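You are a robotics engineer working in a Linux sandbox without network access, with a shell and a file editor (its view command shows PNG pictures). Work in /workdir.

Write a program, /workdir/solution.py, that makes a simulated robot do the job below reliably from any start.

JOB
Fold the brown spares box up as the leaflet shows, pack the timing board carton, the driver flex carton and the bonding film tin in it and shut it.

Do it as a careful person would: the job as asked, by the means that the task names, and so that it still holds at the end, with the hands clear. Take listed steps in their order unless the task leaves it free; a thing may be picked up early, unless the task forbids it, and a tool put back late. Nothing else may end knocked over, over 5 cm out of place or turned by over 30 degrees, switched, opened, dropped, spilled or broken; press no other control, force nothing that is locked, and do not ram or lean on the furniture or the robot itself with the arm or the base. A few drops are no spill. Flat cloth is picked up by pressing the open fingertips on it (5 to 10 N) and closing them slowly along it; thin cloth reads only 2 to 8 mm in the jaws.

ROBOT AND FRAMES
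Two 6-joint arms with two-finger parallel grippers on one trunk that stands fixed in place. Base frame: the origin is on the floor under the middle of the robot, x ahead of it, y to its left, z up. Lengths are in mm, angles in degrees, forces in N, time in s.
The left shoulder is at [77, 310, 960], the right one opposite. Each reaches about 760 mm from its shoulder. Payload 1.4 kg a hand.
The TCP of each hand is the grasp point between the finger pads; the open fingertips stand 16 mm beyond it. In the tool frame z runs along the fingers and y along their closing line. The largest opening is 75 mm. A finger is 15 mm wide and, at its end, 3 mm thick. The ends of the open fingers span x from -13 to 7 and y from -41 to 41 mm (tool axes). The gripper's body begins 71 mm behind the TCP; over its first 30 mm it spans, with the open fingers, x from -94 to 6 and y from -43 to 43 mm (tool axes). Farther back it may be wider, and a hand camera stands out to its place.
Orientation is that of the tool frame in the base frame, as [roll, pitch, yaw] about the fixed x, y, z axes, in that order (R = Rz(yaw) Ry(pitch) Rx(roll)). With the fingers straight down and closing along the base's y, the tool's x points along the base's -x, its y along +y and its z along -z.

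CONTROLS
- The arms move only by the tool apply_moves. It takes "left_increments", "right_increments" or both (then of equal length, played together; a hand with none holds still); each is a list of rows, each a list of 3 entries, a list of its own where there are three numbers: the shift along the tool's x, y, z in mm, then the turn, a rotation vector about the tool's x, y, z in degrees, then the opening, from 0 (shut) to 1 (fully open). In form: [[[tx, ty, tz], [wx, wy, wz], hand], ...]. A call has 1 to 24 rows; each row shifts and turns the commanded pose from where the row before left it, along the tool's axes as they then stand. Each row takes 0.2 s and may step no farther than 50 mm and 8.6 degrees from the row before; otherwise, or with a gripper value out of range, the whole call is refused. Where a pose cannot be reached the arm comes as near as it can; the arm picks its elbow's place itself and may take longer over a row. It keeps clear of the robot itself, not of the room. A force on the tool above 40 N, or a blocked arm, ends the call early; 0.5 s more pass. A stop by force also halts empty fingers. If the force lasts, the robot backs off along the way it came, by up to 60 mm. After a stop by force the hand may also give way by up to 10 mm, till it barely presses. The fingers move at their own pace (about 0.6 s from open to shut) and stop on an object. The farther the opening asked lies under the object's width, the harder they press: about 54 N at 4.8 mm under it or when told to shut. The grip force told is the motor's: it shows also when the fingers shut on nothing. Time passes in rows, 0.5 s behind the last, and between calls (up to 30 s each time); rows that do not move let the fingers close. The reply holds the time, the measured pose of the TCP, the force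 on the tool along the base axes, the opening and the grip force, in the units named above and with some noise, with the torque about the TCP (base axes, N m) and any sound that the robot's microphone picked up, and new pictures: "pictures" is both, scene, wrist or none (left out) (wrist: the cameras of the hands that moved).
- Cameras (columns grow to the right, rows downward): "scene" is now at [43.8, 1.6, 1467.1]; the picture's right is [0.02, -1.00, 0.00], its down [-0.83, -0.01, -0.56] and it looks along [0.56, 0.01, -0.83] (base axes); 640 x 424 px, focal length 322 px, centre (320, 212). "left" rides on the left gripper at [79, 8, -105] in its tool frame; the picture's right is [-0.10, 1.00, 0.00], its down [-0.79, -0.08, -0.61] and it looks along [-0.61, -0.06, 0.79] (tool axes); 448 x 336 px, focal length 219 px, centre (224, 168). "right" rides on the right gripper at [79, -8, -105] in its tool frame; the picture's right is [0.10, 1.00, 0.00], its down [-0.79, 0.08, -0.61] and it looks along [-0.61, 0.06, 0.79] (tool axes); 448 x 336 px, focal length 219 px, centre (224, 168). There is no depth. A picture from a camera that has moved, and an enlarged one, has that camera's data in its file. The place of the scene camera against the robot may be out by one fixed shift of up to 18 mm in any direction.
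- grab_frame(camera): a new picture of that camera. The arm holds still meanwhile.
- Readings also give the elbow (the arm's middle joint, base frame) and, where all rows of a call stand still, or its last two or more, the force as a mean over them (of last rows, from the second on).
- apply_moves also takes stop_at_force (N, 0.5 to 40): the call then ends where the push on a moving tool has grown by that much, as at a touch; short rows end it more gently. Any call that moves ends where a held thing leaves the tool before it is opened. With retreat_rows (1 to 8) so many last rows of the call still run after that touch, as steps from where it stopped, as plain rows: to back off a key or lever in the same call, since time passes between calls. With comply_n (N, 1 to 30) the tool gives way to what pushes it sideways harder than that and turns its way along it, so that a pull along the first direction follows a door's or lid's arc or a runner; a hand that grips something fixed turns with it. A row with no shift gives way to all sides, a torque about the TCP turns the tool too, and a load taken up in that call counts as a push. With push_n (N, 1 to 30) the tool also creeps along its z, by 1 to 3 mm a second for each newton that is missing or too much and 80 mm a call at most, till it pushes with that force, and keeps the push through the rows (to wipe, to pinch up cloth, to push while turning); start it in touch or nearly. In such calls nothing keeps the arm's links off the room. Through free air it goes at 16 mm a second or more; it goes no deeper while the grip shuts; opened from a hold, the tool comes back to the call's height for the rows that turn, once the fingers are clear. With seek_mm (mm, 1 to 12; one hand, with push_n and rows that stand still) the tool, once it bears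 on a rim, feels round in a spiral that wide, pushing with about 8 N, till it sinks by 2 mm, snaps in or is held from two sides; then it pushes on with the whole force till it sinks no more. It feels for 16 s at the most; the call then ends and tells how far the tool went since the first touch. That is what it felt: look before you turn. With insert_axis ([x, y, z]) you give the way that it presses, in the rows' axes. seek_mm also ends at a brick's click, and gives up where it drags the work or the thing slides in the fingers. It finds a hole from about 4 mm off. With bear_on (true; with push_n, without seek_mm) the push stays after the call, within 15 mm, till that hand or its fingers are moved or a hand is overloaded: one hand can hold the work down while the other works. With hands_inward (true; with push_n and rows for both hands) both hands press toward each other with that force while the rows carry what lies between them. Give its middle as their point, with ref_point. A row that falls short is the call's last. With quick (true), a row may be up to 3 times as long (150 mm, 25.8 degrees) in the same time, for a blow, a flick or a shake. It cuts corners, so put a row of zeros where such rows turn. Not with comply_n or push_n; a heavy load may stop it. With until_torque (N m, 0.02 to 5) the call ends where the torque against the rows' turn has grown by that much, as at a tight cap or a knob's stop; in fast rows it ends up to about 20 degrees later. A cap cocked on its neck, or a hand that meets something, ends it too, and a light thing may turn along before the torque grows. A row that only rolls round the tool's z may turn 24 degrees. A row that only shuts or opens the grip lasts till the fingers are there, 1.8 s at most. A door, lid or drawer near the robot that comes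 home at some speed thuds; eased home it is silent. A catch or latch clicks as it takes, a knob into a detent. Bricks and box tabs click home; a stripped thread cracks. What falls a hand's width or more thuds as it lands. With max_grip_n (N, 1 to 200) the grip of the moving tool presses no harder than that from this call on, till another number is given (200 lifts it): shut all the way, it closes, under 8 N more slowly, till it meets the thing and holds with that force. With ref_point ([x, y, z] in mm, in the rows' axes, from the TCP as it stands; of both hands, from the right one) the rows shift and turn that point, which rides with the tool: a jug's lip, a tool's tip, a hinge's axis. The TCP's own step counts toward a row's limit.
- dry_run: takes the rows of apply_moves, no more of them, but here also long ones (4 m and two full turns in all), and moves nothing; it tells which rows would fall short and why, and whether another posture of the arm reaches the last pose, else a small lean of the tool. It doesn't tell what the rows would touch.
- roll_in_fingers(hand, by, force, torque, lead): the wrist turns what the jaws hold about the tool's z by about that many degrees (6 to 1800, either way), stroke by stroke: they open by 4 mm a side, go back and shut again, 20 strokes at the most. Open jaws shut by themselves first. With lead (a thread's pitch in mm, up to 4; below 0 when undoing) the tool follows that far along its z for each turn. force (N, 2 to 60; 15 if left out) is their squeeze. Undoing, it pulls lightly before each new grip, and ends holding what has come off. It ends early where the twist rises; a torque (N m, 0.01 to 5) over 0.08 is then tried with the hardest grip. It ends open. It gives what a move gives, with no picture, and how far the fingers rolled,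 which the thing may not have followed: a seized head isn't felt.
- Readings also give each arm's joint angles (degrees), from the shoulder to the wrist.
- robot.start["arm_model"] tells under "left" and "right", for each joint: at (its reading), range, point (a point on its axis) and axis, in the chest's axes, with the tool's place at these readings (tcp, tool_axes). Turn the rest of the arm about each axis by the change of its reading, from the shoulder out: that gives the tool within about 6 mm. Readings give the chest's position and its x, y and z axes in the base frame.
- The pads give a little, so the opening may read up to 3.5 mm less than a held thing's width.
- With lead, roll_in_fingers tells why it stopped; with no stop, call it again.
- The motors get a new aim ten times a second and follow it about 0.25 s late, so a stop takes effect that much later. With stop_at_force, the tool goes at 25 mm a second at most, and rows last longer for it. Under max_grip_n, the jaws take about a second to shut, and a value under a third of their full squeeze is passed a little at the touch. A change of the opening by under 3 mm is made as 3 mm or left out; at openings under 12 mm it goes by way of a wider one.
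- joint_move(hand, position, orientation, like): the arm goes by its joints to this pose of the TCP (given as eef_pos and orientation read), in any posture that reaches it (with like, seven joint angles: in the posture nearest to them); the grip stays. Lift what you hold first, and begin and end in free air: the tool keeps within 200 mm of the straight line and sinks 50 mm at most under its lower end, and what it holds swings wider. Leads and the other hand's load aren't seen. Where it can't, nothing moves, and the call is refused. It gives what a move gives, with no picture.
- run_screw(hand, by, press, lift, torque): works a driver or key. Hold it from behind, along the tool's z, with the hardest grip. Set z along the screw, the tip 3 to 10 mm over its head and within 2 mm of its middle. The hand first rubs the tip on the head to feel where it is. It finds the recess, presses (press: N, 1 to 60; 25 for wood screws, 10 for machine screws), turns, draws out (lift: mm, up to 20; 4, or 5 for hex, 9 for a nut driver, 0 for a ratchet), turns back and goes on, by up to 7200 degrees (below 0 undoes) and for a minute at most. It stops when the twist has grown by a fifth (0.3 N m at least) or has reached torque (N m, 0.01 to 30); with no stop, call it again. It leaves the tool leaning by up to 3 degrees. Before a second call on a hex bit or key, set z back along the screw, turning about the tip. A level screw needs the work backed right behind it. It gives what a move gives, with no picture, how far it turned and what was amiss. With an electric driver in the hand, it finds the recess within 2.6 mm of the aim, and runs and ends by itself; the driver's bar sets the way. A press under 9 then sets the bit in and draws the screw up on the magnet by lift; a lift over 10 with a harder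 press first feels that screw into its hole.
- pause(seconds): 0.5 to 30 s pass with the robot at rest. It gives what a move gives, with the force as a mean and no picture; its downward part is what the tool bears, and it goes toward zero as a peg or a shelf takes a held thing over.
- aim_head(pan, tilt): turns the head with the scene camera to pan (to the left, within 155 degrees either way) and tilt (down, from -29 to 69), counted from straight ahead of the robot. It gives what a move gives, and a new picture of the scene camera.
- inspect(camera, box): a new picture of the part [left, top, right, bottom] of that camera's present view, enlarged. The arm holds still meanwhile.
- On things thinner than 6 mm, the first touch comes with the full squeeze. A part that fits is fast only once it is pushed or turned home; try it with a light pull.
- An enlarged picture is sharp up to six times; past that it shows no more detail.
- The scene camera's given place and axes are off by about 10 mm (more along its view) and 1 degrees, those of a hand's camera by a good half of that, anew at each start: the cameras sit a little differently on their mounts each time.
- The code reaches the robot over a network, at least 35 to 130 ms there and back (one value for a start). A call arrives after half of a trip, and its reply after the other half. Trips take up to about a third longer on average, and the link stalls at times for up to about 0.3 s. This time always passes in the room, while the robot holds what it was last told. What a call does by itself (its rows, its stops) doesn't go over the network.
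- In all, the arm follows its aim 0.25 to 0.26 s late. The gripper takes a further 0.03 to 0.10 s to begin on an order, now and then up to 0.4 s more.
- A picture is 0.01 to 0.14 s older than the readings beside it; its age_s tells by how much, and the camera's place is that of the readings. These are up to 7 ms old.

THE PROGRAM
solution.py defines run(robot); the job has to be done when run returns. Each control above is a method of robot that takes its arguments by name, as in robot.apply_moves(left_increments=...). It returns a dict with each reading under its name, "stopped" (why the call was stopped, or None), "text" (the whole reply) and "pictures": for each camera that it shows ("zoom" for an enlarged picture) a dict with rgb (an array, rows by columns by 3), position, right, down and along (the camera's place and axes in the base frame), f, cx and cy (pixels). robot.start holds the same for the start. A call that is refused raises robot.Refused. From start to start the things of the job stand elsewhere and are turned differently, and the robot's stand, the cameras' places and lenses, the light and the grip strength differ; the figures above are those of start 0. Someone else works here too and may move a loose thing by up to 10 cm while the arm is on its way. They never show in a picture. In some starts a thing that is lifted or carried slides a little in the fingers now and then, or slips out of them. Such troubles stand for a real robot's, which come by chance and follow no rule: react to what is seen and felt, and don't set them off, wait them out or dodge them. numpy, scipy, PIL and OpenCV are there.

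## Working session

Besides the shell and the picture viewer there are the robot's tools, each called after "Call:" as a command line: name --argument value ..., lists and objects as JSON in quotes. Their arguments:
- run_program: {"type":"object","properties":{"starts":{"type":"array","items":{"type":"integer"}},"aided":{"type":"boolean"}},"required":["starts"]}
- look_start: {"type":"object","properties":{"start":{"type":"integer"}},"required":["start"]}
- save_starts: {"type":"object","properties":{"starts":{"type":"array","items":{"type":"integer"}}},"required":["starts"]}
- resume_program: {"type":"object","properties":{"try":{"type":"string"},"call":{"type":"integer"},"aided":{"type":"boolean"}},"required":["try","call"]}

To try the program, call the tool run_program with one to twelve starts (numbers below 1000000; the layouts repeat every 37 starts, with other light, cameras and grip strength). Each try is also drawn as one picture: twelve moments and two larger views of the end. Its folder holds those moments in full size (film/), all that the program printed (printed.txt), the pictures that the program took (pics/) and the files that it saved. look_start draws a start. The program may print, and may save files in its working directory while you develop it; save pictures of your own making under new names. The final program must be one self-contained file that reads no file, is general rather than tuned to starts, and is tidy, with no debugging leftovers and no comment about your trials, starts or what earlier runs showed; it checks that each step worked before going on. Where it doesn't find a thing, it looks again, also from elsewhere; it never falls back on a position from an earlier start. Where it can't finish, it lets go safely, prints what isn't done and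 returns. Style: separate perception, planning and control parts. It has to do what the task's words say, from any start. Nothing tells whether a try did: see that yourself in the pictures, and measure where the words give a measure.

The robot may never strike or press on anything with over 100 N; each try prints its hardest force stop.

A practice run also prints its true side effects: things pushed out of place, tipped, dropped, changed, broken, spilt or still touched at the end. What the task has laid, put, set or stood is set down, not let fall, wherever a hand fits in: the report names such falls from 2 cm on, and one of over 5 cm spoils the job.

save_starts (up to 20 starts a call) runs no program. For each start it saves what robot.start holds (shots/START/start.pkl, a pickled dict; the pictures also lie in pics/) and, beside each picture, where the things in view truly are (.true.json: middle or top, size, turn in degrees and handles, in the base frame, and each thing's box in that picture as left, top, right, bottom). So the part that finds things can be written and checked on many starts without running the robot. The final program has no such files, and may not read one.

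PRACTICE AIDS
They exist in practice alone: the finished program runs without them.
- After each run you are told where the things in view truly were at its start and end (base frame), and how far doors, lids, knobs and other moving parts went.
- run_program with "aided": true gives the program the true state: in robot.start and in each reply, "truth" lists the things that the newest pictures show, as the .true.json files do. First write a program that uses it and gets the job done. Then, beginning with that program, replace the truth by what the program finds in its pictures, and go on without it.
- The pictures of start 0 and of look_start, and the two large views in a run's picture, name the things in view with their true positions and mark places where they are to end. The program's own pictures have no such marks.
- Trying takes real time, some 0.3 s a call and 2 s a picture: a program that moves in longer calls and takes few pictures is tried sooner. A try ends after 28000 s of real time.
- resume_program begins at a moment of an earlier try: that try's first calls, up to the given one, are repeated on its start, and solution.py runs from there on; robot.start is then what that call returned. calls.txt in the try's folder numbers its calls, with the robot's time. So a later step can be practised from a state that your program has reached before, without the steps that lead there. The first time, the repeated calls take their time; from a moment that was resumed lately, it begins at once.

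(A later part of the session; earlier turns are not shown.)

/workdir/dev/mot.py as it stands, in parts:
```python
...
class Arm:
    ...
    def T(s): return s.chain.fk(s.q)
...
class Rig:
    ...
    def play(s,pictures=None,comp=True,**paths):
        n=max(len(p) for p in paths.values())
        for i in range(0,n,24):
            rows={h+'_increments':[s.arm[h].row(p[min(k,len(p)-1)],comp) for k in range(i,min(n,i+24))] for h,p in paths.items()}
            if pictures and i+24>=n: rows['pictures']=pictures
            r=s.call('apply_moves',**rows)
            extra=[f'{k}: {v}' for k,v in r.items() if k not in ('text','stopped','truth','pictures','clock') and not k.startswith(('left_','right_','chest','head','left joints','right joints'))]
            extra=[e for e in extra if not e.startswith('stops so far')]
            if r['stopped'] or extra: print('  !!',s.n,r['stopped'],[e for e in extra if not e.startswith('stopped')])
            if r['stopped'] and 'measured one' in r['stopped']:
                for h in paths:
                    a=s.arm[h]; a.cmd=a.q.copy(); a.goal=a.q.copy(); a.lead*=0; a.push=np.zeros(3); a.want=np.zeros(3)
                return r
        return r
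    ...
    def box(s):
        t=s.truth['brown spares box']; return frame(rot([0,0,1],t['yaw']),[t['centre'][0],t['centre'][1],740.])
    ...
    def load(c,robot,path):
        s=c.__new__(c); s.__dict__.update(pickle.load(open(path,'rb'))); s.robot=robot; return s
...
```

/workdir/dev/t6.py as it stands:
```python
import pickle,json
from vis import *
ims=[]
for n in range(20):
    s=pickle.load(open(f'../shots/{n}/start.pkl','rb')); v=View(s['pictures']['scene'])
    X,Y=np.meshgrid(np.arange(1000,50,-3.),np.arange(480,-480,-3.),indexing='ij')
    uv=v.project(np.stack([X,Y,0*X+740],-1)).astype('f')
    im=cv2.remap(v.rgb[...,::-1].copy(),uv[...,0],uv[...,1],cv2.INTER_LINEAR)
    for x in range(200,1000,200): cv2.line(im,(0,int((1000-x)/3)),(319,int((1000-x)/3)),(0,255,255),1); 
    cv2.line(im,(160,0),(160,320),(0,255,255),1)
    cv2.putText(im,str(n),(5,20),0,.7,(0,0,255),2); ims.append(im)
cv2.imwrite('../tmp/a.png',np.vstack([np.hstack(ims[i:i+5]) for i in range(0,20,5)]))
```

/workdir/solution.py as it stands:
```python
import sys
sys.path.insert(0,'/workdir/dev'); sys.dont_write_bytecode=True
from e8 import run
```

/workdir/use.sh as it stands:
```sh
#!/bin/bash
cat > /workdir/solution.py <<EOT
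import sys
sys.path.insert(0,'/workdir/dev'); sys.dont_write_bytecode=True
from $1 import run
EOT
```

```bash
mkdir -p /workdir/src; cd /workdir/src
cat > geo.py <<'E'
import cv2
import numpy as np
from scipy import ndimage
from scipy.optimize import least_squares
from scipy.spatial.transform import Rotation

# =============================================================================
# Geometry. Poses are 4 x 4 matrices; lengths in mm, angles in degrees.
# =============================================================================

X, Y, Z = np.eye(3)


class Trouble(Exception):
    """A step of the job cannot be finished."""


def sin(degrees):
    return np.sin(np.radians(degrees))


def cos(degrees):
    return np.cos(np.radians(degrees))


def length(vector):
    return float(np.linalg.norm(vector))


def wrap(degrees, period=360.0):
    """The same angle between minus and plus half a period."""
    return (degrees + period / 2) % period - period / 2


def rot(axis, degrees):
    x, y, z = np.asarray(axis) / length(axis)
    cross = np.array([[0, -z, y], [z, 0, -x], [-y, x, 0]])
    return np.eye(3) + sin(degrees) * cross + (1 - cos(degrees)) * cross @ cross


def rotvec(rotation):
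    return Rotation.from_matrix(rotation).as_rotvec(degrees=True)


def frame(rotation=np.eye(3), origin=(0, 0, 0)):
    pose = np.eye(4)
    pose[:3, :3], pose[:3, 3] = rotation, origin
    return pose


def shift(offset):
    return frame(origin=offset)


def turn_about(point, axis, degrees):
    rotation = rot(axis, degrees)
    return frame(rotation, point - rotation @ point)


def nudge(twist):
    """The pose for a shift followed by a rotation vector."""
    return frame(Rotation.from_rotvec(twist[3:], degrees=True).as_matrix(), twist[:3])


def twist_of(pose):
    return np.r_[pose[:3, 3], rotvec(pose[:3, :3])]


def inverse(pose):
    return frame(pose[:3, :3].T, -pose[:3, :3].T @ pose[:3, 3])


def apply(pose, points):
    return np.asarray(points, float) @ pose[:3, :3].T + pose[:3, 3]


def yaw_of(pose):
    return float(np.degrees(np.arctan2(pose[1, 0], pose[0, 0])))


def between(first, last, part):
    return first @ nudge(twist_of(inverse(first) @ last) * part)


def steps_between(first, last, stride, turn):
    """How many steps of at most this stride and turn lead from one pose to another."""
    twist = twist_of(inverse(first) @ last)
    return int(np.ceil(max(length(twist[:3]) / stride, length(twist[3:]) / turn, 1)))


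def orthonormal(*columns):
    return Rotation.from_matrix(np.column_stack(columns)).as_matrix()
E
cat > blank.py <<'E'
from geo import *

# =============================================================================
# The box. Its frame lies on the table under the middle of its base: x to the
# right, y towards the lid, z up. A crease reads 0 when flat and 90 when folded.
# =============================================================================

CARD = 2.7
LEFT, RIGHT = -1, 1


def mirrored(outline):
    return [(-x, y) for x, y in outline[::-1]]


def symmetric(half):
    return half + mirrored(half)


class Panel:
    """A flat part of the blank and the crease that joins it to its parent."""

    def __init__(self, parent, crease, axis, outline):
        self.parent = parent
        self.crease = np.array([*crease, CARD / 2])
        self.axis = np.array(axis, float)
        self.outline = np.array(outline, float)


def die_cut():
    """The panels by name, parents first, with their outlines counter-clockwise."""
    panels = {
        'base': Panel(None, (0, 0), X, symmetric([(86.5, -69), (86.5, 69)])),
        'front': Panel('base', (0, -69), -X, symmetric([(88, -114.2), (88, -74), (86.8, -69)])),
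        'top': Panel('front', (0, -114.2), -X, symmetric([(83.5, -120.9), (83.9, -114.2)])),
        'inner': Panel('top', (0, -120.9), -X, symmetric(
            [(29.9, -162.7), (31.8, -165.7), (63.3, -165.7), (65.1, -162.7), (81, -162.7), (83.5, -120.9)])),
        'back': Panel('base', (0, 69), X, symmetric([(86.5, 69), (86.5, 113.8)])),
        'lid': Panel('back', (0, 113.8), X, symmetric([(82.9, 113.8), (82.9, 241.8)])),
        'flap': Panel('lid', (0, 241.8), X, symmetric([(77.1, 241.8), (65.7, 278.8)])),
    }
    for side, place in ((RIGHT, list), (LEFT, mirrored)):
        panels['side', side] = Panel('base', (86.5 * side, 0), -side * Y, place(
            [(86.5, -65.8), (131.7, -65.8), (131.7, 65.8), (86.5, 65.8)]))
        panels['front ear', side] = Panel(('side', side), (0, -65.8), -X, place(
            [(89.9, -65.8), (89.9, -123.6), (119.8, -123.6), (129.7, -103.4), (129.7, -65.8)]))
        panels['back ear', side] = Panel(('side', side), (0, 65.8), X, place(
            [(89.9, 65.8), (129.7, 65.8), (129.7, 98.5), (120.1, 117.8), (89.9, 117.8)]))
        panels['wing', side] = Panel('lid', (82 * side, 0), -side * Y, place(
            [(82, 120.4), (89.3, 121.8), (97.9, 128.3), (107.8, 140.5), (119.3, 160.8), (119.3, 220.8), (82, 236)]))
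    return panels


PANELS = die_cut()
SLOTS = [np.array(place([(29.4, -64), (29.4, -59.8), (66.1, -59.8), (66.1, -64)])) for place in (list, mirrored)]


def panel_poses(folds):
    """For each panel, the pose that takes it from the flat blank to where these crease angles put it."""
    poses = {'base': np.eye(4)}
    for name, panel in PANELS.items():
        if panel.parent:
            poses[name] = poses[panel.parent] @ turn_about(panel.crease, panel.axis, folds.get(name, 0.0))
    return poses


def within(outline, point):
    return cv2.pointPolygonTest(np.float32(outline), (float(point[0]), float(point[1])), True) > -0.01


def on_card(point):
    return any(within(panel.outline, point) for panel in PANELS.values()) and not any(
        within(slot, point) for slot in SLOTS)


def flat_rim():
    """Points along the cut edges of the flat blank, their outward normals, and which of them lie in a slit."""
    points, normals = [], []
    for outline in [panel.outline for panel in PANELS.values()] + SLOTS:
        for first, last in zip(outline, np.roll(outline, -1, 0)):
            span = length(last - first)
            along = (last - first) / span
            normal = np.array([along[1], -along[0]])
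            count = int(span / 5) if span > 8 else 0
            for k in range(count):
                point = first + along * (2.5 + (span - 5) * (k + 0.5) / count)
                if not on_card(point + 1.2 * normal):
                    points.append([*point, CARD])
                    normals.append([*normal, 0])
    points, normals = np.array(points), np.array(normals)
    return points, normals, np.array([on_card(point) for point in points + 6 * normals])


RIM, RIM_NORMALS, RIM_IN_SLIT = flat_rim()
E
cat > see.py <<'E'
from blank import *

# =============================================================================
# Perception
# =============================================================================


class View:
    """A picture with its camera."""

    def __init__(self, picture):
        self.rgb = np.asarray(picture['rgb'])
        self.focal = picture['f']
        self.centre = np.array([picture['cx'], picture['cy']]) - 0.5
        self.pose = frame(orthonormal(picture['right'], picture['down'], picture['along']), picture['position'])
        colours = self.rgb.astype(np.float32)
        self.brown = cv2.GaussianBlur(colours[..., 0] - colours[..., 2], (0, 0), 0.7)
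        dark = ndimage.binary_opening(self.rgb.max(2) < 70, iterations=3)
        self.robot = ndimage.binary_dilation(dark, iterations=4).astype(np.float32)

    def project(self, points, camera=None):
        seen = apply(inverse(self.pose if camera is None else camera), points)
        return self.centre + self.focal * seen[..., :2] / np.maximum(seen[..., 2:], 1)

    def plan(self, image, xs, ys, height):
        """The image as seen from straight above, on a level plane."""
        x, y = np.meshgrid(xs, ys, indexing='ij')
        pixels = self.project(np.stack([x, y, np.full_like(x, height)], -1)).astype(np.float32)
        return cv2.remap(image, pixels[..., 0], pixels[..., 1], cv2.INTER_LINEAR)


def sample(image, pixels, outside=np.nan):
    return ndimage.map_coordinates(image, [pixels[..., 1], pixels[..., 0]], order=1, cval=outside)


def card_mask(view):
    """Where the picture has the colour of the card."""
    red, green, blue = cv2.GaussianBlur(view.rgb.astype(np.float32), (0, 0), 0.8).transpose(2, 0, 1) + 1
    warm = np.log(red / blue)
    lit = green > 45
    warm -= np.median(warm[lit])
    return (lit & (warm > 0.3) & (green > blue) & (red > green)).astype(np.float32)


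def search_blank(view, height):
    """The pose of the flat blank whose outline best matches the card colour, and how much of it is seen."""
    cell, reach = 5.0, 320.0
    xs, ys = np.arange(-200, 1100, cell), np.arange(-900, 900, cell)
    card = view.plan(card_mask(view), xs, ys, height)
    size = int(2 * reach / cell) + 1
    best = (-np.inf, None, 0.0)
    for yaw in range(0, 360, 3):
        shape = np.zeros((size, size), np.uint8)
        for panel in PANELS.values():
            corners = (panel.outline @ rot(Z, yaw)[:2, :2].T + reach) / cell
            cv2.fillPoly(shape, [np.int32(corners[:, ::-1] * 16)], 1, shift=4)
        cover = cv2.matchTemplate(card, np.float32(shape), cv2.TM_CCORR)
        row, column = np.unravel_index(cover.argmax(), cover.shape)
        if cover.max() > best[0]:
            pose = frame(rot(Z, yaw), [xs[row] + reach, ys[column] + reach, height])
            best = (cover.max(), pose, cover.max() / shape.sum())
    return best[1:]


def rim_hits(view, camera, reach):
    """Where the card ends in the picture near each rim point: pixels, normals there, and which were found."""
    pixels = view.project(RIM, camera)
    tangents = view.project(RIM + np.cross(Z, RIM_NORMALS), camera) - pixels
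    normals = np.c_[tangents[:, 1], -tangents[:, 0]] / (np.linalg.norm(tangents, axis=1)[:, None] + 1e-9)
    normals *= np.sign((normals * (view.project(RIM + RIM_NORMALS, camera) - pixels)).sum(1))[:, None]
    offsets = np.arange(-reach - 1, reach + 1.01, 0.5)
    profiles = sample(view.brown, pixels[:, None] + offsets[None, :, None] * normals[:, None])
    drops = np.nan_to_num(profiles[:, :-4] - profiles[:, 4:])
    peak = np.clip(drops.argmax(1), 1, drops.shape[1] - 2)
    before, at, after = (drops[np.arange(len(peak)), peak + k] for k in (-1, 0, 1))
    fine = np.clip(0.5 * (before - after) / np.minimum(before - 2 * at + after, -1e-6), -1, 1)
    hits = pixels + (offsets[peak + 2] + 0.5 * fine)[:, None] * normals
    found = np.isfinite(profiles).all(1) & (at > 8) & (at >= before) & (at >= after)
    found &= sample(view.robot, hits, 1) < 0.1
    return hits, normals, found & ~(RIM_IN_SLIT & (reach > 3))


def locate_camera(view, camera, reaches=(30, 20, 12, 8, 5, 3, 2, 2)):
    """Fits the rim of the flat blank: the camera's pose in the box frame, its covariance and the points that fit."""
    for reach in reaches:
        hits, normals, found = rim_hits(view, camera, reach)
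        if found.sum() < 20:
            return camera, None, 0

        def misses(twist):
            return ((view.project(RIM[found], camera @ nudge(twist)) - hits[found]) * normals[found]).sum(1)

        twist = np.zeros(6)
        damping = np.diag([1, 1, 1, 9, 9, 9]) * (0.001 if reach < 7 else 0.03)
        for turn in range(8):
            miss = misses(twist)
            slopes = np.array([(misses(twist + step) - miss) / 1e-3 for step in np.eye(6) * 1e-3]).T
            weights = 1 / (1 + (miss / max(0.3, 0.5 * reach * 0.7 ** turn)) ** 2) ** 2
            information = slopes.T @ (slopes * weights[:, None]) + damping
            twist -= np.linalg.solve(information, slopes.T @ (weights * miss))
        fitting = int((np.abs(misses(twist)) < 1).sum())
        camera = camera @ nudge(twist)
    return camera, np.linalg.inv(information), fitting
E
cat > ctl.py <<'E'
from see import *

# =============================================================================
# Control
# =============================================================================

HANDS = {LEFT: 'left', RIGHT: 'right'}
JOINTS = [0, 1, 3, 4, 5, 6]                                 # the readings that belong to driven joints
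LAG = np.array([0.3, 0.95, 0.6, 0.6, 0.6, 0.42])            # how far friction holds each joint back
STIFFNESS = np.radians([80, 80, 80, 10, 10, 10]) * 1000     # of the motors, N mm per degree
FLEX = np.array([0.06, 0.05, 0.1, 0.4, 0.4, 0.4]) / 1000    # beyond the motors, degrees per N mm
PLAY = np.array([0.15, 0.0, 0.0, 0.05, 0.05, 0.05])         # of the gears, to either side
TIP = np.array([0.5, 0.0, 16.0])                            # between the ends of the fingers, in the tool frame
FULL_OPENING = 75.0


def joint_angles(reply, hand):
    return np.array(reply[hand + '_joint angles'])[JOINTS]


def told_pose(reply, hand):
    rotation = Rotation.from_euler('xyz', reply[hand + '_orientation'], degrees=True).as_matrix()
    return frame(rotation, reply[hand + '_eef_pos'])


class Chain:
    """The kinematics of an arm as its controller has them."""

    def __init__(self, start, hand):
        model = start['arm_model'][hand]
        chest = Z * round(start['chest position'][2])
        self.zero = np.array(model['at'])[JOINTS]
        self.low, self.high = np.array(model['range'])[JOINTS].T
        self.points = np.array(model['point'])[JOINTS] + chest
        self.axes = np.array(model['axis'])[JOINTS]
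        self.tool = frame(orthonormal(*model['tool_axes']), model['tcp'] + chest)

    def links(self, angles):
        """The tool's pose, and a point and the axis of each joint."""
        pose, points, axes = np.eye(4), [], []
        for point, axis, angle in zip(self.points, self.axes, angles - self.zero):
            points.append(apply(pose, point))
            axes.append(pose[:3, :3] @ axis)
            pose = pose @ turn_about(point, axis, angle)
        return pose @ self.tool, np.array(points), np.array(axes)

    def pose(self, angles):
        return self.links(angles)[0]

    def solve(self, target, angles):
        """The joint angles near the given ones that reach the target, or None."""
        scale = np.array([1, 1, 1, 3, 3, 3.0])
        for _ in range(60):
            pose, points, axes = self.links(angles)
            error = np.r_[target[:3, 3] - pose[:3, 3], rotvec(target[:3, :3] @ pose[:3, :3].T)] * scale
            if np.abs(error).max() < 0.02:
                return angles
            slopes = np.vstack([np.radians(np.cross(axes, pose[:3, 3] - points).T), axes.T]) * scale[:, None]
            change = np.linalg.solve(slopes.T @ slopes + 0.01 * np.eye(6), slopes.T @ error)
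            angles = np.clip(angles + change * min(1, 20 / np.abs(change).max()), self.low, self.high)
        return None

    def torques(self, angles, point, force):
        """The joint torques with which this point of the tool pushes with this force."""
        pose, points, axes = self.links(angles)
        return np.cross(axes, apply(pose, point) - points) @ force

    def weight_torques(self, angles):
        """The joint torques that carry the arm's own weight."""
        pose, points, axes = self.links(angles)
        middles = (points[1:4] + points[2:5]) / 2
        centres = [*middles, apply(pose, [-44, 0, -150]), apply(pose, [-35, 0, -90])]
        torques = np.zeros(6)
        for link, (centre, weight) in enumerate(zip(centres, (13.7, 9.8, 4.4, 3.9, 6.9)), 2):
            torques[:link] += weight * np.cross(axes[:link], centre - points[:link])[:, 2]
        return torques


class Arm:
    """One soft arm: where it truly is, and the command that brings it to a pose with a push."""

    def __init__(self, start, hand):
        self.hand = hand
        self.chain = Chain(start, hand)
        self.offsets = np.zeros(6)          # true joint angles less their readings
        self.mount = np.eye(4)              # true place of the arm's foot against its told one
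        self.lens = np.eye(4)               # true place of the hand camera against its told one
        self.reading = joint_angles(start, hand)
        self.opening = start[hand + '_grip_width']
        self.point = TIP                    # the point of the tool that pushes
        self.push = np.zeros(3)             # the force with which it is to push
        self.forget_command()

    def forget_command(self):
        """Takes the present readings as the command, as the robot does after a stop."""
        self.command = self.reading.copy()
        self.lead = np.zeros(6)
        self.torques = np.zeros(6)
        self.push = np.zeros(3)
        self.goal = self.angles

    def slack(self, angles, strain):
        """How far the links lie beyond the readings when the command leads these by the strain."""
        friction = np.clip(strain, -LAG, LAG)
        torques = self.chain.weight_torques(angles) + STIFFNESS * (strain - friction)
        return self.offsets - FLEX * torques - PLAY * friction / LAG

    @property
    def angles(self):
        return self.reading + self.slack(self.reading, self.command - self.reading)

    @property
    def pose(self):
        return self.mount @ self.chain.pose(self.angles)

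    @property
    def aim(self):
        return self.mount @ self.chain.pose(self.goal)

    def solve(self, pose, near=None):
        return self.chain.solve(inverse(self.mount) @ pose, self.goal if near is None else near)

    def line(self, poses, stride=20.0, turn=5.0):
        """Joint angles along straight lines through the poses."""
        path, first, angles = [], self.aim, self.goal
        for last in poses:
            count = steps_between(first, last, stride, turn)
            for k in range(1, count + 1):
                angles = self.solve(between(first, last, k / count), angles)
                if angles is None:
                    raise Trouble(f'the {self.hand} hand cannot reach {last[:3, 3].round()}')
                path.append(angles)
            first = last
        return path

    def swing(self, angles):
        """Joint angles that change evenly from the goal to the given ones."""
        count = int(np.abs(angles - self.goal).max() / 5) + 1
        return [self.goal + (angles - self.goal) * k / count for k in range(1, count + 1)]

    def commands(self, path):
        """The commands for a path: each leads by the friction and by the push, which changes gradually."""
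        commands, path = [], list(path)
        pending = True
        while path or pending:
            angles = path.pop(0) if path else self.goal
            self.lead = np.clip(self.lead + 6 * (angles - self.goal), -LAG, LAG)
            self.goal = angles
            change = self.chain.torques(angles, self.point, self.push) - self.torques
            excess = np.abs(change / STIFFNESS).max() / 2.0
            pending = excess > 1
            self.torques = self.torques + change / max(excess, 1)
            strain = self.lead + self.torques / STIFFNESS
            command = angles - self.slack(angles, strain) + strain
            commands.append(np.clip(command, self.chain.low + 0.1, self.chain.high - 0.1))
        return commands

    def rows_needed(self, command):
        return steps_between(self.chain.pose(self.command), self.chain.pose(command), 44, 7.6)

    def rows(self, command, count):
        """That many rows of apply_moves, which lead to the command."""
        poses = [self.chain.pose(self.command + (command - self.command) * k / count) for k in range(count + 1)]
        self.command = command
        twists = [twist_of(inverse(first) @ last) for first, last in zip(poses, poses[1:])]
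        return [[twist[:3].tolist(), twist[3:].tolist(), self.opening / FULL_OPENING] for twist in twists]

    def calibrate(self, sightings):
        """Fits the arm's errors to sightings (reading, command, camera on tool, true camera, covariance)."""
        spread = np.r_[[3.0] * 6, 6, 6, 6, 0.7, 0.7, 0.7, 15, 15, 15, 1, 1, 2]
        self.offsets = np.zeros(6)
        angles = [reading + self.slack(reading, command - reading) for reading, command, *_ in sightings]
        noise = np.diag([0.3, 0.3, 0.3, 0.1, 0.1, 0.1]) ** 2
        whiteners = [np.linalg.inv(np.linalg.cholesky(sighting[4] + noise)) for sighting in sightings]

        def mount(errors):
            return shift(self.chain.points[0]) @ nudge(errors[12:]) @ shift(-self.chain.points[0])

        def misses(errors):
            foot, lens = mount(errors), nudge(errors[6:12])
            twists = [whitener @ twist_of(inverse(seen) @ foot @ self.chain.pose(q + errors[:6]) @ camera @ lens)
                      for q, whitener, (_, _, camera, seen, _) in zip(angles, whiteners, sightings)]
            return np.r_[np.ravel(twists), errors / spread]

        errors = least_squares(misses, np.zeros(18), x_scale=spread, max_nfev=6).x
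        fit = least_squares(misses, errors, x_scale=spread, loss='soft_l1', f_scale=2, max_nfev=10)
        self.offsets, self.lens, self.mount = fit.x[:6], nudge(fit.x[6:12]), mount(fit.x)
        self.goal = self.angles
        return float(np.median(np.abs(fit.fun[:-18])))


class Rig:
    """Both arms and the cameras."""

    def __init__(self, robot):
        self.robot = robot
        self.reply = robot.start
        self.arms = {side: Arm(robot.start, hand) for side, hand in HANDS.items()}

    def note(self, reply):
        self.reply = reply
        for arm in self.arms.values():
            arm.reading = joint_angles(reply, arm.hand)
        return reply

    def play(self, paths, **options):
        """Runs the arms together along their paths, given by side."""
        commands = {self.arms[side]: self.arms[side].commands(path) for side, path in paths.items()}
        rows = {arm: [] for arm in commands}
        for k in range(max(map(len, commands.values()))):
            now = {arm: each[min(k, len(each) - 1)] for arm, each in commands.items()}
            count = max(arm.rows_needed(command) for arm, command in now.items())
            for arm, command in now.items():
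                rows[arm] += arm.rows(command, count)
        for first in range(0, max(map(len, rows.values())), 24):
            increments = {arm.hand + '_increments': each[first:first + 24] for arm, each in rows.items()}
            reply = self.note(self.robot.apply_moves(**increments, **options))
            if reply['stopped']:
                for arm in rows:
                    arm.forget_command()
                raise Trouble('a move was stopped: ' + reply['stopped'])

    def move(self, side, *poses, stride=20.0, turn=5.0):
        self.play({side: self.arms[side].line(poses, stride, turn)})

    def grip(self, side, opening, **options):
        self.arms[side].opening = opening
        self.play({side: []}, **options)

    def press(self, side, force, point=TIP):
        self.arms[side].push, self.arms[side].point = np.array(force, float), point
        self.play({side: []})

    def force(self, side):
        return np.array(self.reply[HANDS[side] + '_contact_force'])

    def picture(self, camera):
        return View(self.robot.grab_frame(camera=camera)['pictures'][camera])
E
cat > ../dev/t7.py <<'E'
import sys; sys.path.insert(0,'/workdir/src')
import pickle,json,time
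from ctl import *
np.set_printoptions(precision=1,suppress=True,linewidth=200)
for n in range(20):
    s=pickle.load(open(f'../shots/{n}/start.pkl','rb')); v=View(s['pictures']['scene']); t=time.time()
    b=[x for x in json.load(open(f'../shots/{n}/pics/000_scene.true.json'))['things'] if x['name']=='brown spares box'][0]
    B,sc=search_blank(v,740.); c,C,k=locate_camera(v,inverse(B)@v.pose,(8,5,3,2,2)); B2=v.pose@inverse(c)
    print(n,round(sc,2),B[:2,3]-b['centre'][:2],round(wrap(yaw_of(B)-b['yaw'])),k,B2[:3,3]-b['centre'],round(wrap(yaw_of(B2)-b['yaw']),1),B2[:2,2]*57,round(time.time()-t,1))
E
cd ../dev; python3 t7.py; grep -n "" ../runs/015_start12/calls.txt | head -5; python3 - <<'E'
import pickle
s=pickle.load(open('/workdir/shots/3/start.pkl','rb')); print(s.keys()); print(s['arm_model']['left'])
E
```

```text
0 0.99 [18. -3.] 0 307 [ 5.9 -2.5 16.8] 0.1 [-0.7  0.5] 0.3
1 0.86 [ 26. -13.] 1 144 [ 25.4 -10.3  -2.5] -0.5 [-1.3 -0.5] 0.2
2 0.89 [28.  1.] 0 237 [23.4 -1.1  3.4] 0.4 [ 0.3 -0.5] 0.2
3 0.91 [ 8. -1.] -2 223 [ 8.5 -4.3  3.4] -1.0 [0.5 0.1] 0.2
4 0.97 [-3. 29.] 0 286 [-8.6 26.5 14.9] -0.0 [ 0.6 -0.4] 0.2
5 0.6 [-21.  -7.] -3 205 [-22.1  -4.6  -3.2] -1.5 [0.8 0.4] 0.2
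6 0.85 [ 21. -18.] 0 243 [ 10.2 -20.2  12.3] 0.3 [-0.7  1. ] 0.2
7 0.84 [ -7. -22.] -1 240 [ -8.6 -18.4   2.5] -0.4 [0.3 1. ] 0.2
8 0.94 [ 1. 10.] 1 218 [ 2.4 10.3 -4. ] -0.4 [-0.4 -0.1] 0.2
9 0.82 [  2. -22.] 0 201 [ -4.6 -17.1  22. ] 0.5 [-0.8 -0.9] 0.2
10 0.82 [-8. -1.] 1 255 [-3.1 -1.4 -6.3] -0.5 [0.3 0. ] 0.3
11 0.87 [ 3. -6.] 1 228 [ 3.5 -5.3 -4.6] 0.4 [-0.2  0.3] 0.3
12 0.86 [23.  4.] -2 255 [14.5  2.7  8.4] -1.0 [-0.5 -0. ] 0.2
13 0.75 [ 8. -3.] -2 182 [ 3.6 -1.8  1.2] -0.3 [-0.3  0. ] 0.2
14 0.95 [1. 2.] 1 296 [ 4.4  2.1 -7.8] 0.9 [-0.5 -0.1] 0.3
15 0.86 [-14.  15.] 1 236 [-13.4  12.9   2.8] 1.2 [ 0.3 -0. ] 0.2
16 0.94 [-6.  3.] 2 236 [-12.7   0.6  14.8] 1.0 [0.6 0.1] 0.2
17 0.75 [12. -5.] 0 147 [ 2.7 -4.8 21.7] 0.4 [-1.2 -0.6] 0.2
18 0.64 [ 15. -15.] -3 184 [ 11.  -11.6   2.2] -0.8 [-0.4  0.3] 0.2
19 0.88 [-2. 29.] 1 206 [ 3.6 26.  -2.9] -0.2 [ 0.5 -0.4] 0.2
1:1 4.0 s apply_moves
2:2 4.1 s grab_frame
3:3 8.8 s apply_moves
4:4 11.2 s apply_moves
5:5 13.1 s apply_moves
dict_keys(['stopped', 'text', 'clock', 'left_eef_pos', 'left_orientation', 'left_contact_force', 'left_moment', 'left_grip_width', 'left_grip_force', 'left_joint angles', 'left_elbow', 'right_eef_pos', 'right_orientation', 'right_contact_force', 'right_moment', 'right_grip_width', 'right_grip_force', 'right_joint angles', 'right_elbow', 'chest position', 'chest axes', 'head pan, tilt', 'pictures', 'arm_model'])
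{'at': [10.37, 5.99, 0.0, 89.16, 84.26, 89.65, 10.45], 'range': [[-148.0, 173.0], [-88.0, 118.0], [0.0, 0.0], [2.0, 175.0], [-88.0, 88.0], [2.0, 178.0], [-118.0, 118.0]], 'point': [[60.0, 300.0, -40.9], [79.7, 296.4, 0.0], [79.7, 296.4, 0.0], [106.8, 291.4, 262.6], [352.1, 246.5, 300.4], [391.7, 239.3, 226.8], [353.1, 246.1, 191.1]], 'axis': [[0.0, 0.0, -1.0], [0.1801, 0.9837, 0.0], [0.0, 0.0, 0.0], [0.1801, 0.9837, 0.0], [0.1801, 0.9837, 0.0], [0.9836, -0.1801, 0.0104], [-0.0091, 0.0079, 0.9999]], 'slides': [False, False, False, False, False, False, False], 'tcp': [310.3, 245.0, 59.7], 'tool_axes': [[-1.0, -0.0014, -0.0091], [-0.0013, 1.0, -0.0079], [0.0091, -0.0079, -0.9999]]}
```

```bash
cd /workdir/src
python3 - <<'E'
s=open('ctl.py').read()
s=s.replace('''        self.reading = joint_angles(start, hand)
        self.opening''','''        self.camera = inverse(told_pose(start, hand)) @ View(start['pictures'][hand]).pose
        self.reading = joint_angles(start, hand)
        self.opening''')
s=s.replace('''    def play(self, paths, **options):''','''    def play(self, paths, pictures='none', **options):''')
s=s.replace('''        for first in range(0, max(map(len, rows.values())), 24):
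            increments = {arm.hand + '_increments': each[first:first + 24] for arm, each in rows.items()}
            reply = self.note(self.robot.apply_moves(**increments, **options))
''','''        total = max(map(len, rows.values()))
        for first in range(0, total, 24):
            increments = {arm.hand + '_increments': each[first:first + 24] for arm, each in rows.items()}
            wanted = pictures if first + 24 >= total else 'none'
            reply = self.note(self.robot.apply_moves(**increments, pictures=wanted, **options))
''')
s=s.replace("sightings (reading, command, camera on tool, true camera, covariance)","sightings (reading, command, true pose of the camera, its covariance)")
s=s.replace("np.linalg.cholesky(sighting[4] + noise)) for sighting in sightings]","np.linalg.cholesky(covariance + noise)) for *_, covariance in sightings]")
s=s.replace("foot, lens = mount(errors), nudge(errors[6:12])","foot, lens = mount(errors), self.camera @ nudge(errors[6:12])")
s=s.replace("errors[:6]) @ camera @ lens)","errors[:6]) @ lens)").replace("(_, _, camera, seen, _)","(_, _, seen, _)")
s+='''
    def hand_view(self, side):
        """A picture of this hand's camera, with the camera's true pose."""
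        arm = self.arms[side]
        view = self.picture(arm.hand)
        view.pose = arm.pose @ arm.camera @ arm.lens
        return view
'''
open('ctl.py','w').write(s)
E
cat > plan.py <<'E'
from ctl import *

# =============================================================================
# Planning
# =============================================================================

HAND_CORNERS = np.array([[x, y, z] for x, z, half in ((6, 16, 41), (-94, -71, 43), (92, -105, 21))
                         for y in (-half, half)])


def upright(heading):
    """The tool pointing straight down, with its x axis (the camera's side) along this level heading."""
    return np.column_stack([heading, np.cross(-Z, heading), -Z])


def tool_at(rotation, place, point=TIP):
    """The pose of the tool that is turned so and has this point of it at this place."""
    return frame(rotation, place - rotation @ point)


def parking_pose(side, table):
    return frame(upright(-X), [260, -side * 440, table + 220])


def survey_postures(arm, side, box, count=12):
    """Varied postures from which the hand's camera sees the flat blank, ordered so that the ways are short."""
    chance = np.random.default_rng(0)
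    table = box[2, 3]
    farthest = apply(box, RIM)[:, 0].max() - 60
    postures = []
    for _ in range(600):
        rotation = (rot(Z, side * chance.uniform(-60, 100)) @ rot(X, chance.uniform(-35, 35))
                    @ rot(Y, chance.uniform(-25, 30)) @ upright(-X))
        spot = apply(box, [chance.uniform(-70, 70), chance.uniform(-80, 60), 0])
        eye = spot - rotation @ [-0.4, 0, 0.92] * chance.uniform(180, 250)
        pose = tool_at(rotation, eye, arm.camera[:3, 3])
        corners = apply(pose, HAND_CORNERS)
        if corners[:, 2].min() < table + 55 or corners[:, 0].max() > farthest or corners[:, 0].min() < 190:
            continue
        angles = arm.solve(pose)
        if angles is not None and np.minimum(angles - arm.chain.low, arm.chain.high - angles).min() > 6:
            postures.append(angles)
        if len(postures) == 5 * count:
            break
    postures = np.array(postures)
    scaled = postures / postures.std(0)
    chosen = [0]
    while len(chosen) < count:
        chosen.append(np.linalg.norm(scaled[:, None] - scaled[chosen], axis=2).min(1).argmax())
    ordered = [arm.goal]
    while chosen:
        nearest = min(chosen, key=lambda k: np.abs(postures[k] - ordered[-1]).max())
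        chosen.remove(nearest)
        ordered.append(postures[nearest])
    return ordered[1:]


def swing_above(arm, angles, floor):
    """A swing to these joint angles, raised where the hand would come below the floor."""
    path = []
    for step in arm.swing(angles):
        pose = arm.mount @ arm.chain.pose(step)
        lack = floor - apply(pose, HAND_CORNERS)[:, 2].min()
        raised = arm.solve(shift(Z * lack) @ pose, step) if lack > 0 else None
        path.append(step if raised is None else raised)
    return path
E
cat > job.py <<'E'
from plan import *

# =============================================================================
# The job
# =============================================================================

BENCH_HEIGHT = 740.0    # a first guess; the blank's size in the pictures corrects it


def levelled(pose):
    return frame(rot(Z, yaw_of(pose)), pose[:3, 3])


class Job:
    def __init__(self, robot):
        self.rig = Rig(robot)
        self.arms = self.rig.arms
        self.table = BENCH_HEIGHT
        self.box = None
        self.sightings = {LEFT: [], RIGHT: []}

    def park(self, *sides):
        paths = {}
        for side in sides:
            arm = self.arms[side]
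            angles = arm.solve(parking_pose(side, self.table), np.array([20.0 * side, 5, 95, 75, 90, 20 * side]))
            paths[side] = swing_above(arm, angles, self.table + 55)
        self.rig.play(paths)

    def find_blank(self):
        view = self.rig.picture('scene')
        rough, share = search_blank(view, self.table)
        camera, _, fitting = locate_camera(view, inverse(rough) @ view.pose, (8, 5, 3, 2, 2))
        self.box = frame(rot(Z, yaw_of(rough)), rough[:3, 3])
        self.box = levelled(view.pose @ inverse(camera))
        self.table = self.box[2, 3]

    def calibrate(self, side):
        arm = self.arms[side]
        for k, angles in enumerate(survey_postures(arm, side, self.box)):
            self.rig.play({side: swing_above(arm, angles, self.table + 45) + [angles]})
            view = self.rig.hand_view(side)
            camera, covariance, fitting = locate_camera(view, inverse(self.box) @ view.pose)
            print(fitting, end=' ')
            if fitting > 90:
                self.sightings[side].append((arm.reading, arm.command, self.box @ camera, covariance))
                if k in (0, 2):
                    arm.calibrate(self.sightings[side])
        print(arm.calibrate(self.sightings[side]))
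E
cd ../dev; mv kin.py mot.py vis.py e8.py t4.py t5.py t6.py ../old/
cat > h.py <<'E'
import sys,pickle,time; sys.path.insert(0,'/workdir/src')
from job import *
np.set_printoptions(precision=1,suppress=True,linewidth=200)
SHORT={'left':'L','right':'R','front':'f','back':'b','ear':'ear','wall':'','side':'side'}
class Spy:
    def __init__(s,robot,n=0,truth=None):
        s.robot=robot; s.start=robot.start; s.n=n; s.truth=truth or {}; s.Refused=robot.Refused; s.see(robot.start)
    def see(s,r):
        for t in r.get('truth',None) or []: s.truth[t['name'].replace('brown spares box ','')]=t
        ex=[f'{k}: {v}' for k,v in r.items() if k not in ('text','stopped','truth','pictures','clock','arm_model') and not k.startswith(('left','right','chest','head','stops so far'))]
        if ex or r.get('stopped'): print('  !!',s.n,r.get('stopped') or '',ex)
        return r
    def __getattr__(s,name):
        def f(*a,**k):
            s.n+=1
            return s.see(getattr(s.robot,name)(*a,**k))
        return f
def begin(robot,path=None):
    global J
    if path is None: J=Job(Spy(robot))
    else:
        J,n,truth=pickle.load(open('../'+path+'.pkl','rb')); J.rig.robot=Spy(robot,n,truth)
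    return J
def save(name):
    sp=J.rig.robot; J.rig.robot=None; rp=J.rig.reply; J.rig.reply={k:v for k,v in rp.items() if k!='pictures'}
    pickle.dump((J,sp.n,sp.truth),open(name+'.pkl','wb')); J.rig.robot=sp; print('saved',name,'call',sp.n)
def ang():
    return ' '.join(''.join(SHORT.get(w,w) for w in k.split())+'=%d'%round(t['now']) for k,t in J.rig.robot.truth.items() if 'now' in t and abs(t['now'])>0.7)
def tbox():
    t=J.rig.robot.truth['brown spares box']; return np.array([*t['centre'],t['yaw'],t['tilt']])
def tip(side,pt=TIP): return apply(inverse(J.box)@J.arms[side].pose,pt)
def frc(side): return -J.box[:3,:3].T@J.rig.force(side)
def rep(tag,*sides):
    print(tag,*[f'{tip(s,J.arms[s].point)} F{frc(s)} w{J.rig.reply[HANDS[s]+"_grip_width"]:.1f}' for s in sides],ang(),tbox())
def zoom(name,half=170,at=(0,20,20)):
    sp=J.rig.robot; v=View(sp.robot.start['pictures']['scene']) if not hasattr(J,'scene') else J.scene
    u=v.project(apply(J.box,at)); r=half*v.focal/length(apply(J.box,at)-v.pose[:3,3])
    p=sp.inspect(camera='scene',box=[int(u[0]-r),int(u[1]-r*.66),int(u[0]+r),int(u[1]+r*.66)])['pictures']['zoom']
    cv2.imwrite(f'z_{name}.png',p['rgb'][...,::-1]); return p
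def snap(name,side):
    v=J.rig.hand_view(side); cv2.imwrite(f'z_{name}.png',v.rgb[...,::-1]); return v
E
cat > e9.py <<'E'
from h import *
def run(robot):
    j=begin(robot); t=time.time()
    j.park(LEFT,RIGHT); j.scene=j.rig.picture('scene'); j.find_blank(); print(j.box[:3,3],yaw_of(j.box))
    for s in (LEFT,RIGHT):
        j.calibrate(s); j.park(s); a=j.arms[s]
        print(a.offsets,twist_of(a.lens),apply(a.mount,a.chain.points[0])-a.chain.points[0],rotvec(a.mount[:3,:3]))
    save('cal'); print(time.time()-t,j.rig.reply['clock'])
E
cd ..; ./use.sh e9
```

```text
(no output)
```

Call:
run_program --starts '[12,14]' --aided true

```text
start 12: the program ran to its end; ended at 84 s after 54 calls; force stops 0; side effects: none; picture: runs/016_start12/film.png
truly, at the start (base frame, mm): brown spares box middle [407.0, 56.0, 741.0], turned -94.0 degrees; timing board carton middle [461.0, 271.0, 749.0], turned -92.0 degrees; brown spares box inside top [408.0, 56.0, 743.0], turned -94.0 degrees; driver flex carton middle [341.0, -255.0, 749.0], turned -70.0 degrees; bonding film tin middle [511.0, -257.0, 749.0], turned -98.0 degrees; brown spares box front wall middle [315.0, 63.0, 741.0], turned to -0.0 degrees (shut 90.0, open 0.0); brown spares box wall top middle [289.0, 65.0, 741.0], turned to -0.0 degrees (shut 90.0, open 0.0); brown spares box inner wall middle [264.0, 66.0, 741.0], turned to 0.0 degrees (shut 90.0, open 0.0); brown spares box left front ear middle [321.0, 172.0, 741.0], turned to -0.0 degrees (shut 90.0, open 0.0); brown spares box left side middle [415.0, 165.0, 741.0], turned to 0.0 degrees (shut 90.0, open 0.0); brown spares box right front ear middle [304.0, -46.0, 741.0], turned to -0.0 degrees (shut 90.0, open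 0.0); brown spares box right side middle [398.0, -53.0, 741.0], turned to 0.0 degrees (shut 90.0, open 0.0); brown spares box back wall middle [498.0, 49.0, 741.0], turned to -0.0 degrees (shut 90.0, open 0.0); brown spares box left back ear middle [506.0, 158.0, 741.0], turned to 0.0 degrees (shut 90.0, open 0.0); brown spares box right back ear middle [489.0, -60.0, 741.0], turned to 0.0 degrees (shut 90.0, open 0.0); brown spares box lid middle [584.0, 43.0, 741.0], turned to 0.0 degrees (shut 90.0, open 0.0)
truly, at the end (base frame, mm): brown spares box middle [407.0, 56.0, 741.0], turned -94.0 degrees; timing board carton middle [461.0, 271.0, 749.0], turned -92.0 degrees; brown spares box inside top [408.0, 56.0, 743.0], turned -94.0 degrees; driver flex carton middle [341.0, -255.0, 749.0], turned -70.0 degrees; bonding film tin middle [511.0, -257.0, 749.0], turned -98.0 degrees; brown spares box left front ear middle [321.0, 172.0, 741.0], turned to -0.0 degrees (shut 90.0, open 0.0); brown spares box left side middle [415.0, 165.0, 741.0], turned to 0.0 degrees (shut 90.0, open 0.0); brown spares box inner wall middle [264.0, 66.0, 741.0], turned to 0.0 degrees (shut 90.0, open 0.0); brown spares box wall top middle [289.0, 65.0, 741.0], turned to -0.0 degrees (shut 90.0, open 0.0); brown spares box front wall middle [315.0, 63.0, 741.0], turned to -0.0 degrees (shut 90.0, open 0.0); brown spares box left back ear middle [506.0, 158.0, 741.0], turned to 0.0 degrees (shut 90.0, open 0.0)
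truly, parts that move: brown spares box front wall turns from 90 (shut) to 0 (open) degrees: -0 at the start, -0 to -0 on the way, -0 at the end; brown spares box wall top turns from 90 (shut) to 0 (open) degrees: -0 at the start, -0 to -0 on the way, -0 at the end; brown spares box inner wall turns from 90 (shut) to 0 (open) degrees: 0 at the start, 0 to 0 on the way, 0 at the end; brown spares box left front ear turns from 90 (shut) to 0 (open) degrees: -0 at the start, -0 to -0 on the way, -0 at the end; brown spares box left side turns from 90 (shut) to 0 (open) degrees: 0 at the start, 0 to 0 on the way, 0 at the end; brown spares box right front ear turns from 90 (shut) to 0 (open) degrees: -0 at the start, -0 to -0 on the way, -0 at the end; brown spares box right side turns from 90 (shut) to 0 (open) degrees: 0 at the start, 0 to 0 on the way, 0 at the end; brown spares box back wall turns from 90 (shut) to 0 (open) degrees: -0 at the start, -0 to -0 on the way, -0 at the end
  !! 2  ['taken: ']
  !! 3  ['taken: ']
[421.6  58.6 749.4] -94.97886053284972
  !! 5  ['taken: ']
192   !! 7  ['taken: ']
150   !! 9  ['taken: ']
155   !! 11  ['taken: ']
152   !! 13  ['taken: ']
131   !! 15  ['taken: ']
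168   !! 17  ['taken: ']
136   !! 19  ['taken: ']
228   !! 21  ['taken: ']
157   !! 23  ['taken: ']
139   !! 25  ['taken: ']
220   !! 27  ['taken: ']
213 0.6252920599244747
[ 0.6 -0.3 -0.5 -1.4 -0.1  2.3] [ 8.6  6.4  5.9 -0.4  0.3 -0.2] [12.7  9.1  6.2] [ 0.2 -0.7 -0.3]
  !! 31  ['taken: ']
221   !! 33  ['taken: ']
154   !! 35  ['taken: ']
135   !! 37  ['taken: ']
194   !! 39  ['taken: ']
155   !! 41  ['taken: ']
204   !! 43  ['taken: ']
162   !! 45  ['taken: ']
129   !! 47  ['taken: ']
230   !! 49  ['taken: ']
162   !! 51  ['taken: ']
207   !! 53  ['taken: ']
181 0.7101270500771655
[-0.1 -0.3 -0.7  2.9  1.5  1.2] [ 2.4 -1.9  1.2 -0.6  0.2  0.1] [22.5  6.3  3.8] [-0.2 -0.7 -0.1]
saved cal call 54
86.29916310310364 83.7

start 14: the program ran to its end; ended at 85 s after 53 calls; force stops 0; side effects: none; picture: runs/016_start14/film.png
truly, at the start (base frame, mm): brown spares box middle [464.0, 73.0, 741.0], turned -88.0 degrees; timing board carton middle [464.0, 425.0, 749.0], turned -92.0 degrees; brown spares box inside top [466.0, 73.0, 743.0], turned -88.0 degrees; driver flex carton middle [352.0, -114.0, 749.0], turned -96.0 degrees; bonding film tin middle [493.0, -120.0, 749.0], turned -85.0 degrees; brown spares box left front ear middle [366.0, 178.0, 741.0], turned to -0.0 degrees (shut 90.0, open 0.0); brown spares box left side middle [460.0, 182.0, 741.0], turned to 0.0 degrees (shut 90.0, open 0.0); brown spares box wall top middle [347.0, 68.0, 741.0], turned to -0.0 degrees (shut 90.0, open 0.0); brown spares box inner wall middle [321.0, 67.0, 741.0], turned to 0.0 degrees (shut 90.0, open 0.0); brown spares box front wall middle [372.0, 69.0, 741.0], turned to -0.0 degrees (shut 90.0, open 0.0); brown spares box left back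 ear middle [551.0, 185.0, 741.0], turned to 0.0 degrees (shut 90.0, open 0.0); brown spares box right front ear middle [374.0, -40.0, 741.0], turned to -0.0 degrees (shut 90.0, open 0.0); brown spares box back wall middle [556.0, 76.0, 741.0], turned to -0.0 degrees (shut 90.0, open 0.0); brown spares box right side middle [468.0, -36.0, 741.0], turned to 0.0 degrees (shut 90.0, open 0.0); brown spares box left lid wing middle [641.0, 178.0, 741.0], turned to 0.0 degrees (shut 90.0, open 0.0); brown spares box right back ear middle [559.0, -33.0, 741.0], turned to 0.0 degrees (shut 90.0, open 0.0)
truly, at the end (base frame, mm): brown spares box middle [464.0, 73.0, 741.0], turned -88.0 degrees; timing board carton middle [464.0, 425.0, 749.0], turned -92.0 degrees; brown spares box inside top [466.0, 73.0, 743.0], turned -88.0 degrees; driver flex carton middle [352.0, -114.0, 749.0], turned -96.0 degrees; bonding film tin middle [493.0, -120.0, 749.0], turned -85.0 degrees; brown spares box left front ear middle [366.0, 178.0, 741.0], turned to -0.0 degrees (shut 90.0, open 0.0); brown spares box left side middle [460.0, 182.0, 741.0], turned to 0.0 degrees (shut 90.0, open 0.0); brown spares box inner wall middle [321.0, 67.0, 741.0], turned to 0.0 degrees (shut 90.0, open 0.0); brown spares box wall top middle [347.0, 68.0, 741.0], turned to -0.0 degrees (shut 90.0, open 0.0)
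truly, parts that move: brown spares box left front ear turns from 90 (shut) to 0 (open) degrees: -0 at the start, -0 to -0 on the way, -0 at the end; brown spares box left side turns from 90 (shut) to 0 (open) degrees: 0 at the start, 0 to 0 on the way, 0 at the end; brown spares box wall top turns from 90 (shut) to 0 (open) degrees: -0 at the start, -0 to -0 on the way, -0 at the end; brown spares box inner wall turns from 90 (shut) to 0 (open) degrees: 0 at the start, 0 to 0 on the way, 0 at the end; brown spares box front wall turns from 90 (shut) to 0 (open) degrees: -0 at the start, -0 to -0 on the way, -0 at the end; brown spares box left back ear turns from 90 (shut) to 0 (open) degrees: 0 at the start, 0 to 0 on the way, 0 at the end; brown spares box right front ear turns from 90 (shut) to 0 (open) degrees: -0 at the start, -0 to -0 on the way, -0 at the end; brown spares box back wall turns from 90 (shut) to 0 (open) degrees: -0 at the start, -0 to -0 on the way, -0 at the end
  !! 2  ['taken: ']
  !! 3  ['taken: ']
[468.5  75.  732.9] -87.08493933962677
  !! 5  ['taken: ']
202   !! 7  ['taken: ']
98   !! 9  ['taken: ']
242   !! 11  ['taken: ']
149   !! 13  ['taken: ']
155   !! 15  ['taken: ']
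102   !! 17  ['taken: ']
114   !! 19  ['taken: ']
179   !! 21  ['taken: ']
180   !! 23  ['taken: ']
225   !! 25  ['taken: ']
217   !! 27  ['taken: ']
225 0.5646595545841081
[-0.6 -0.4  0.6 -0.   0.2 -1.6] [ 3.9 -2.8 11.4 -0.5 -0.  -0. ] [ 6.5 -5.  -8.2] [ 0.1 -1.   0.2]
  !! 30  ['taken: ']
212   !! 32  ['taken: ']
189   !! 34  ['taken: ']
208   !! 36  ['taken: ']
177   !! 38  ['taken: ']
207   !! 40  ['taken: ']
208   !! 42  ['taken: ']
196   !! 44  ['taken: ']
176   !! 46  ['taken: ']
255   !! 48  ['taken: ']
247   !! 50  ['taken: ']
166   !! 52  ['taken: ']
211 0.6167027664991361
[ 0.1 -0.5 -0.2  1.8 -2.5 -1.9] [-1.9  2.3 -0.8 -0.3  0.3  0.2] [ 17.6  -5.1 -11.8] [-0.4 -0.9  0. ]
saved cal call 53
89.39723324775696 85.0
```

```bash
cd /workdir/dev; sed -i "s/'clock','arm_model')/'clock','arm_model','taken')/" h.py
cat > e10.py <<'E'
from h import *
def run(robot):
    j=begin(robot,'016_start12/cal'); g=j.rig; B=j.box; Rb=B[:3,:3]; s=LEFT; a=j.arms[s]
    inner=np.array([.5,s*38.7,16]); place=np.array([s*(134.7-76.2),0,CARD])
    def pose(tilt,dz=0,pt=inner): return B@tool_at(rot(Y,-s*tilt)@upright(-Y),place+Z*dz,pt)
    g.play({s:swing_above(a,a.solve(pose(-2,60)),j.table+50)})
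    g.move(s,pose(-2,6),stride=10); rep('above',s); v=snap('above',s)
    c,C,n=locate_camera(v,inverse(B)@v.pose,(8,5,3,2,2)); print(n,apply(c@inverse(a.camera@a.lens),TIP),tip(s))
    g.move(s,pose(-2,0),stride=2); rep('touch',s)
    g.press(s,-Z*15,np.array([.5,s*10,16])); rep('15',s)
    g.press(s,-Z*28,np.array([.5,s*30,16])); rep('28',s); snap('pressed',s)
    save('a')
    g.grip(s,62,max_grip_n=13); rep('squeezed',s); print(g.reply['left_grip_force'])
    a.point=inner
    for t in (2,6,10,14,18,22,26):
        g.move(s,pose(t),turn=2); rep(t,s)
    snap('tilted',s); zoom('tilted')
    save('b')
E
cd ..; ./use.sh e10
```

```text
(no output)
```

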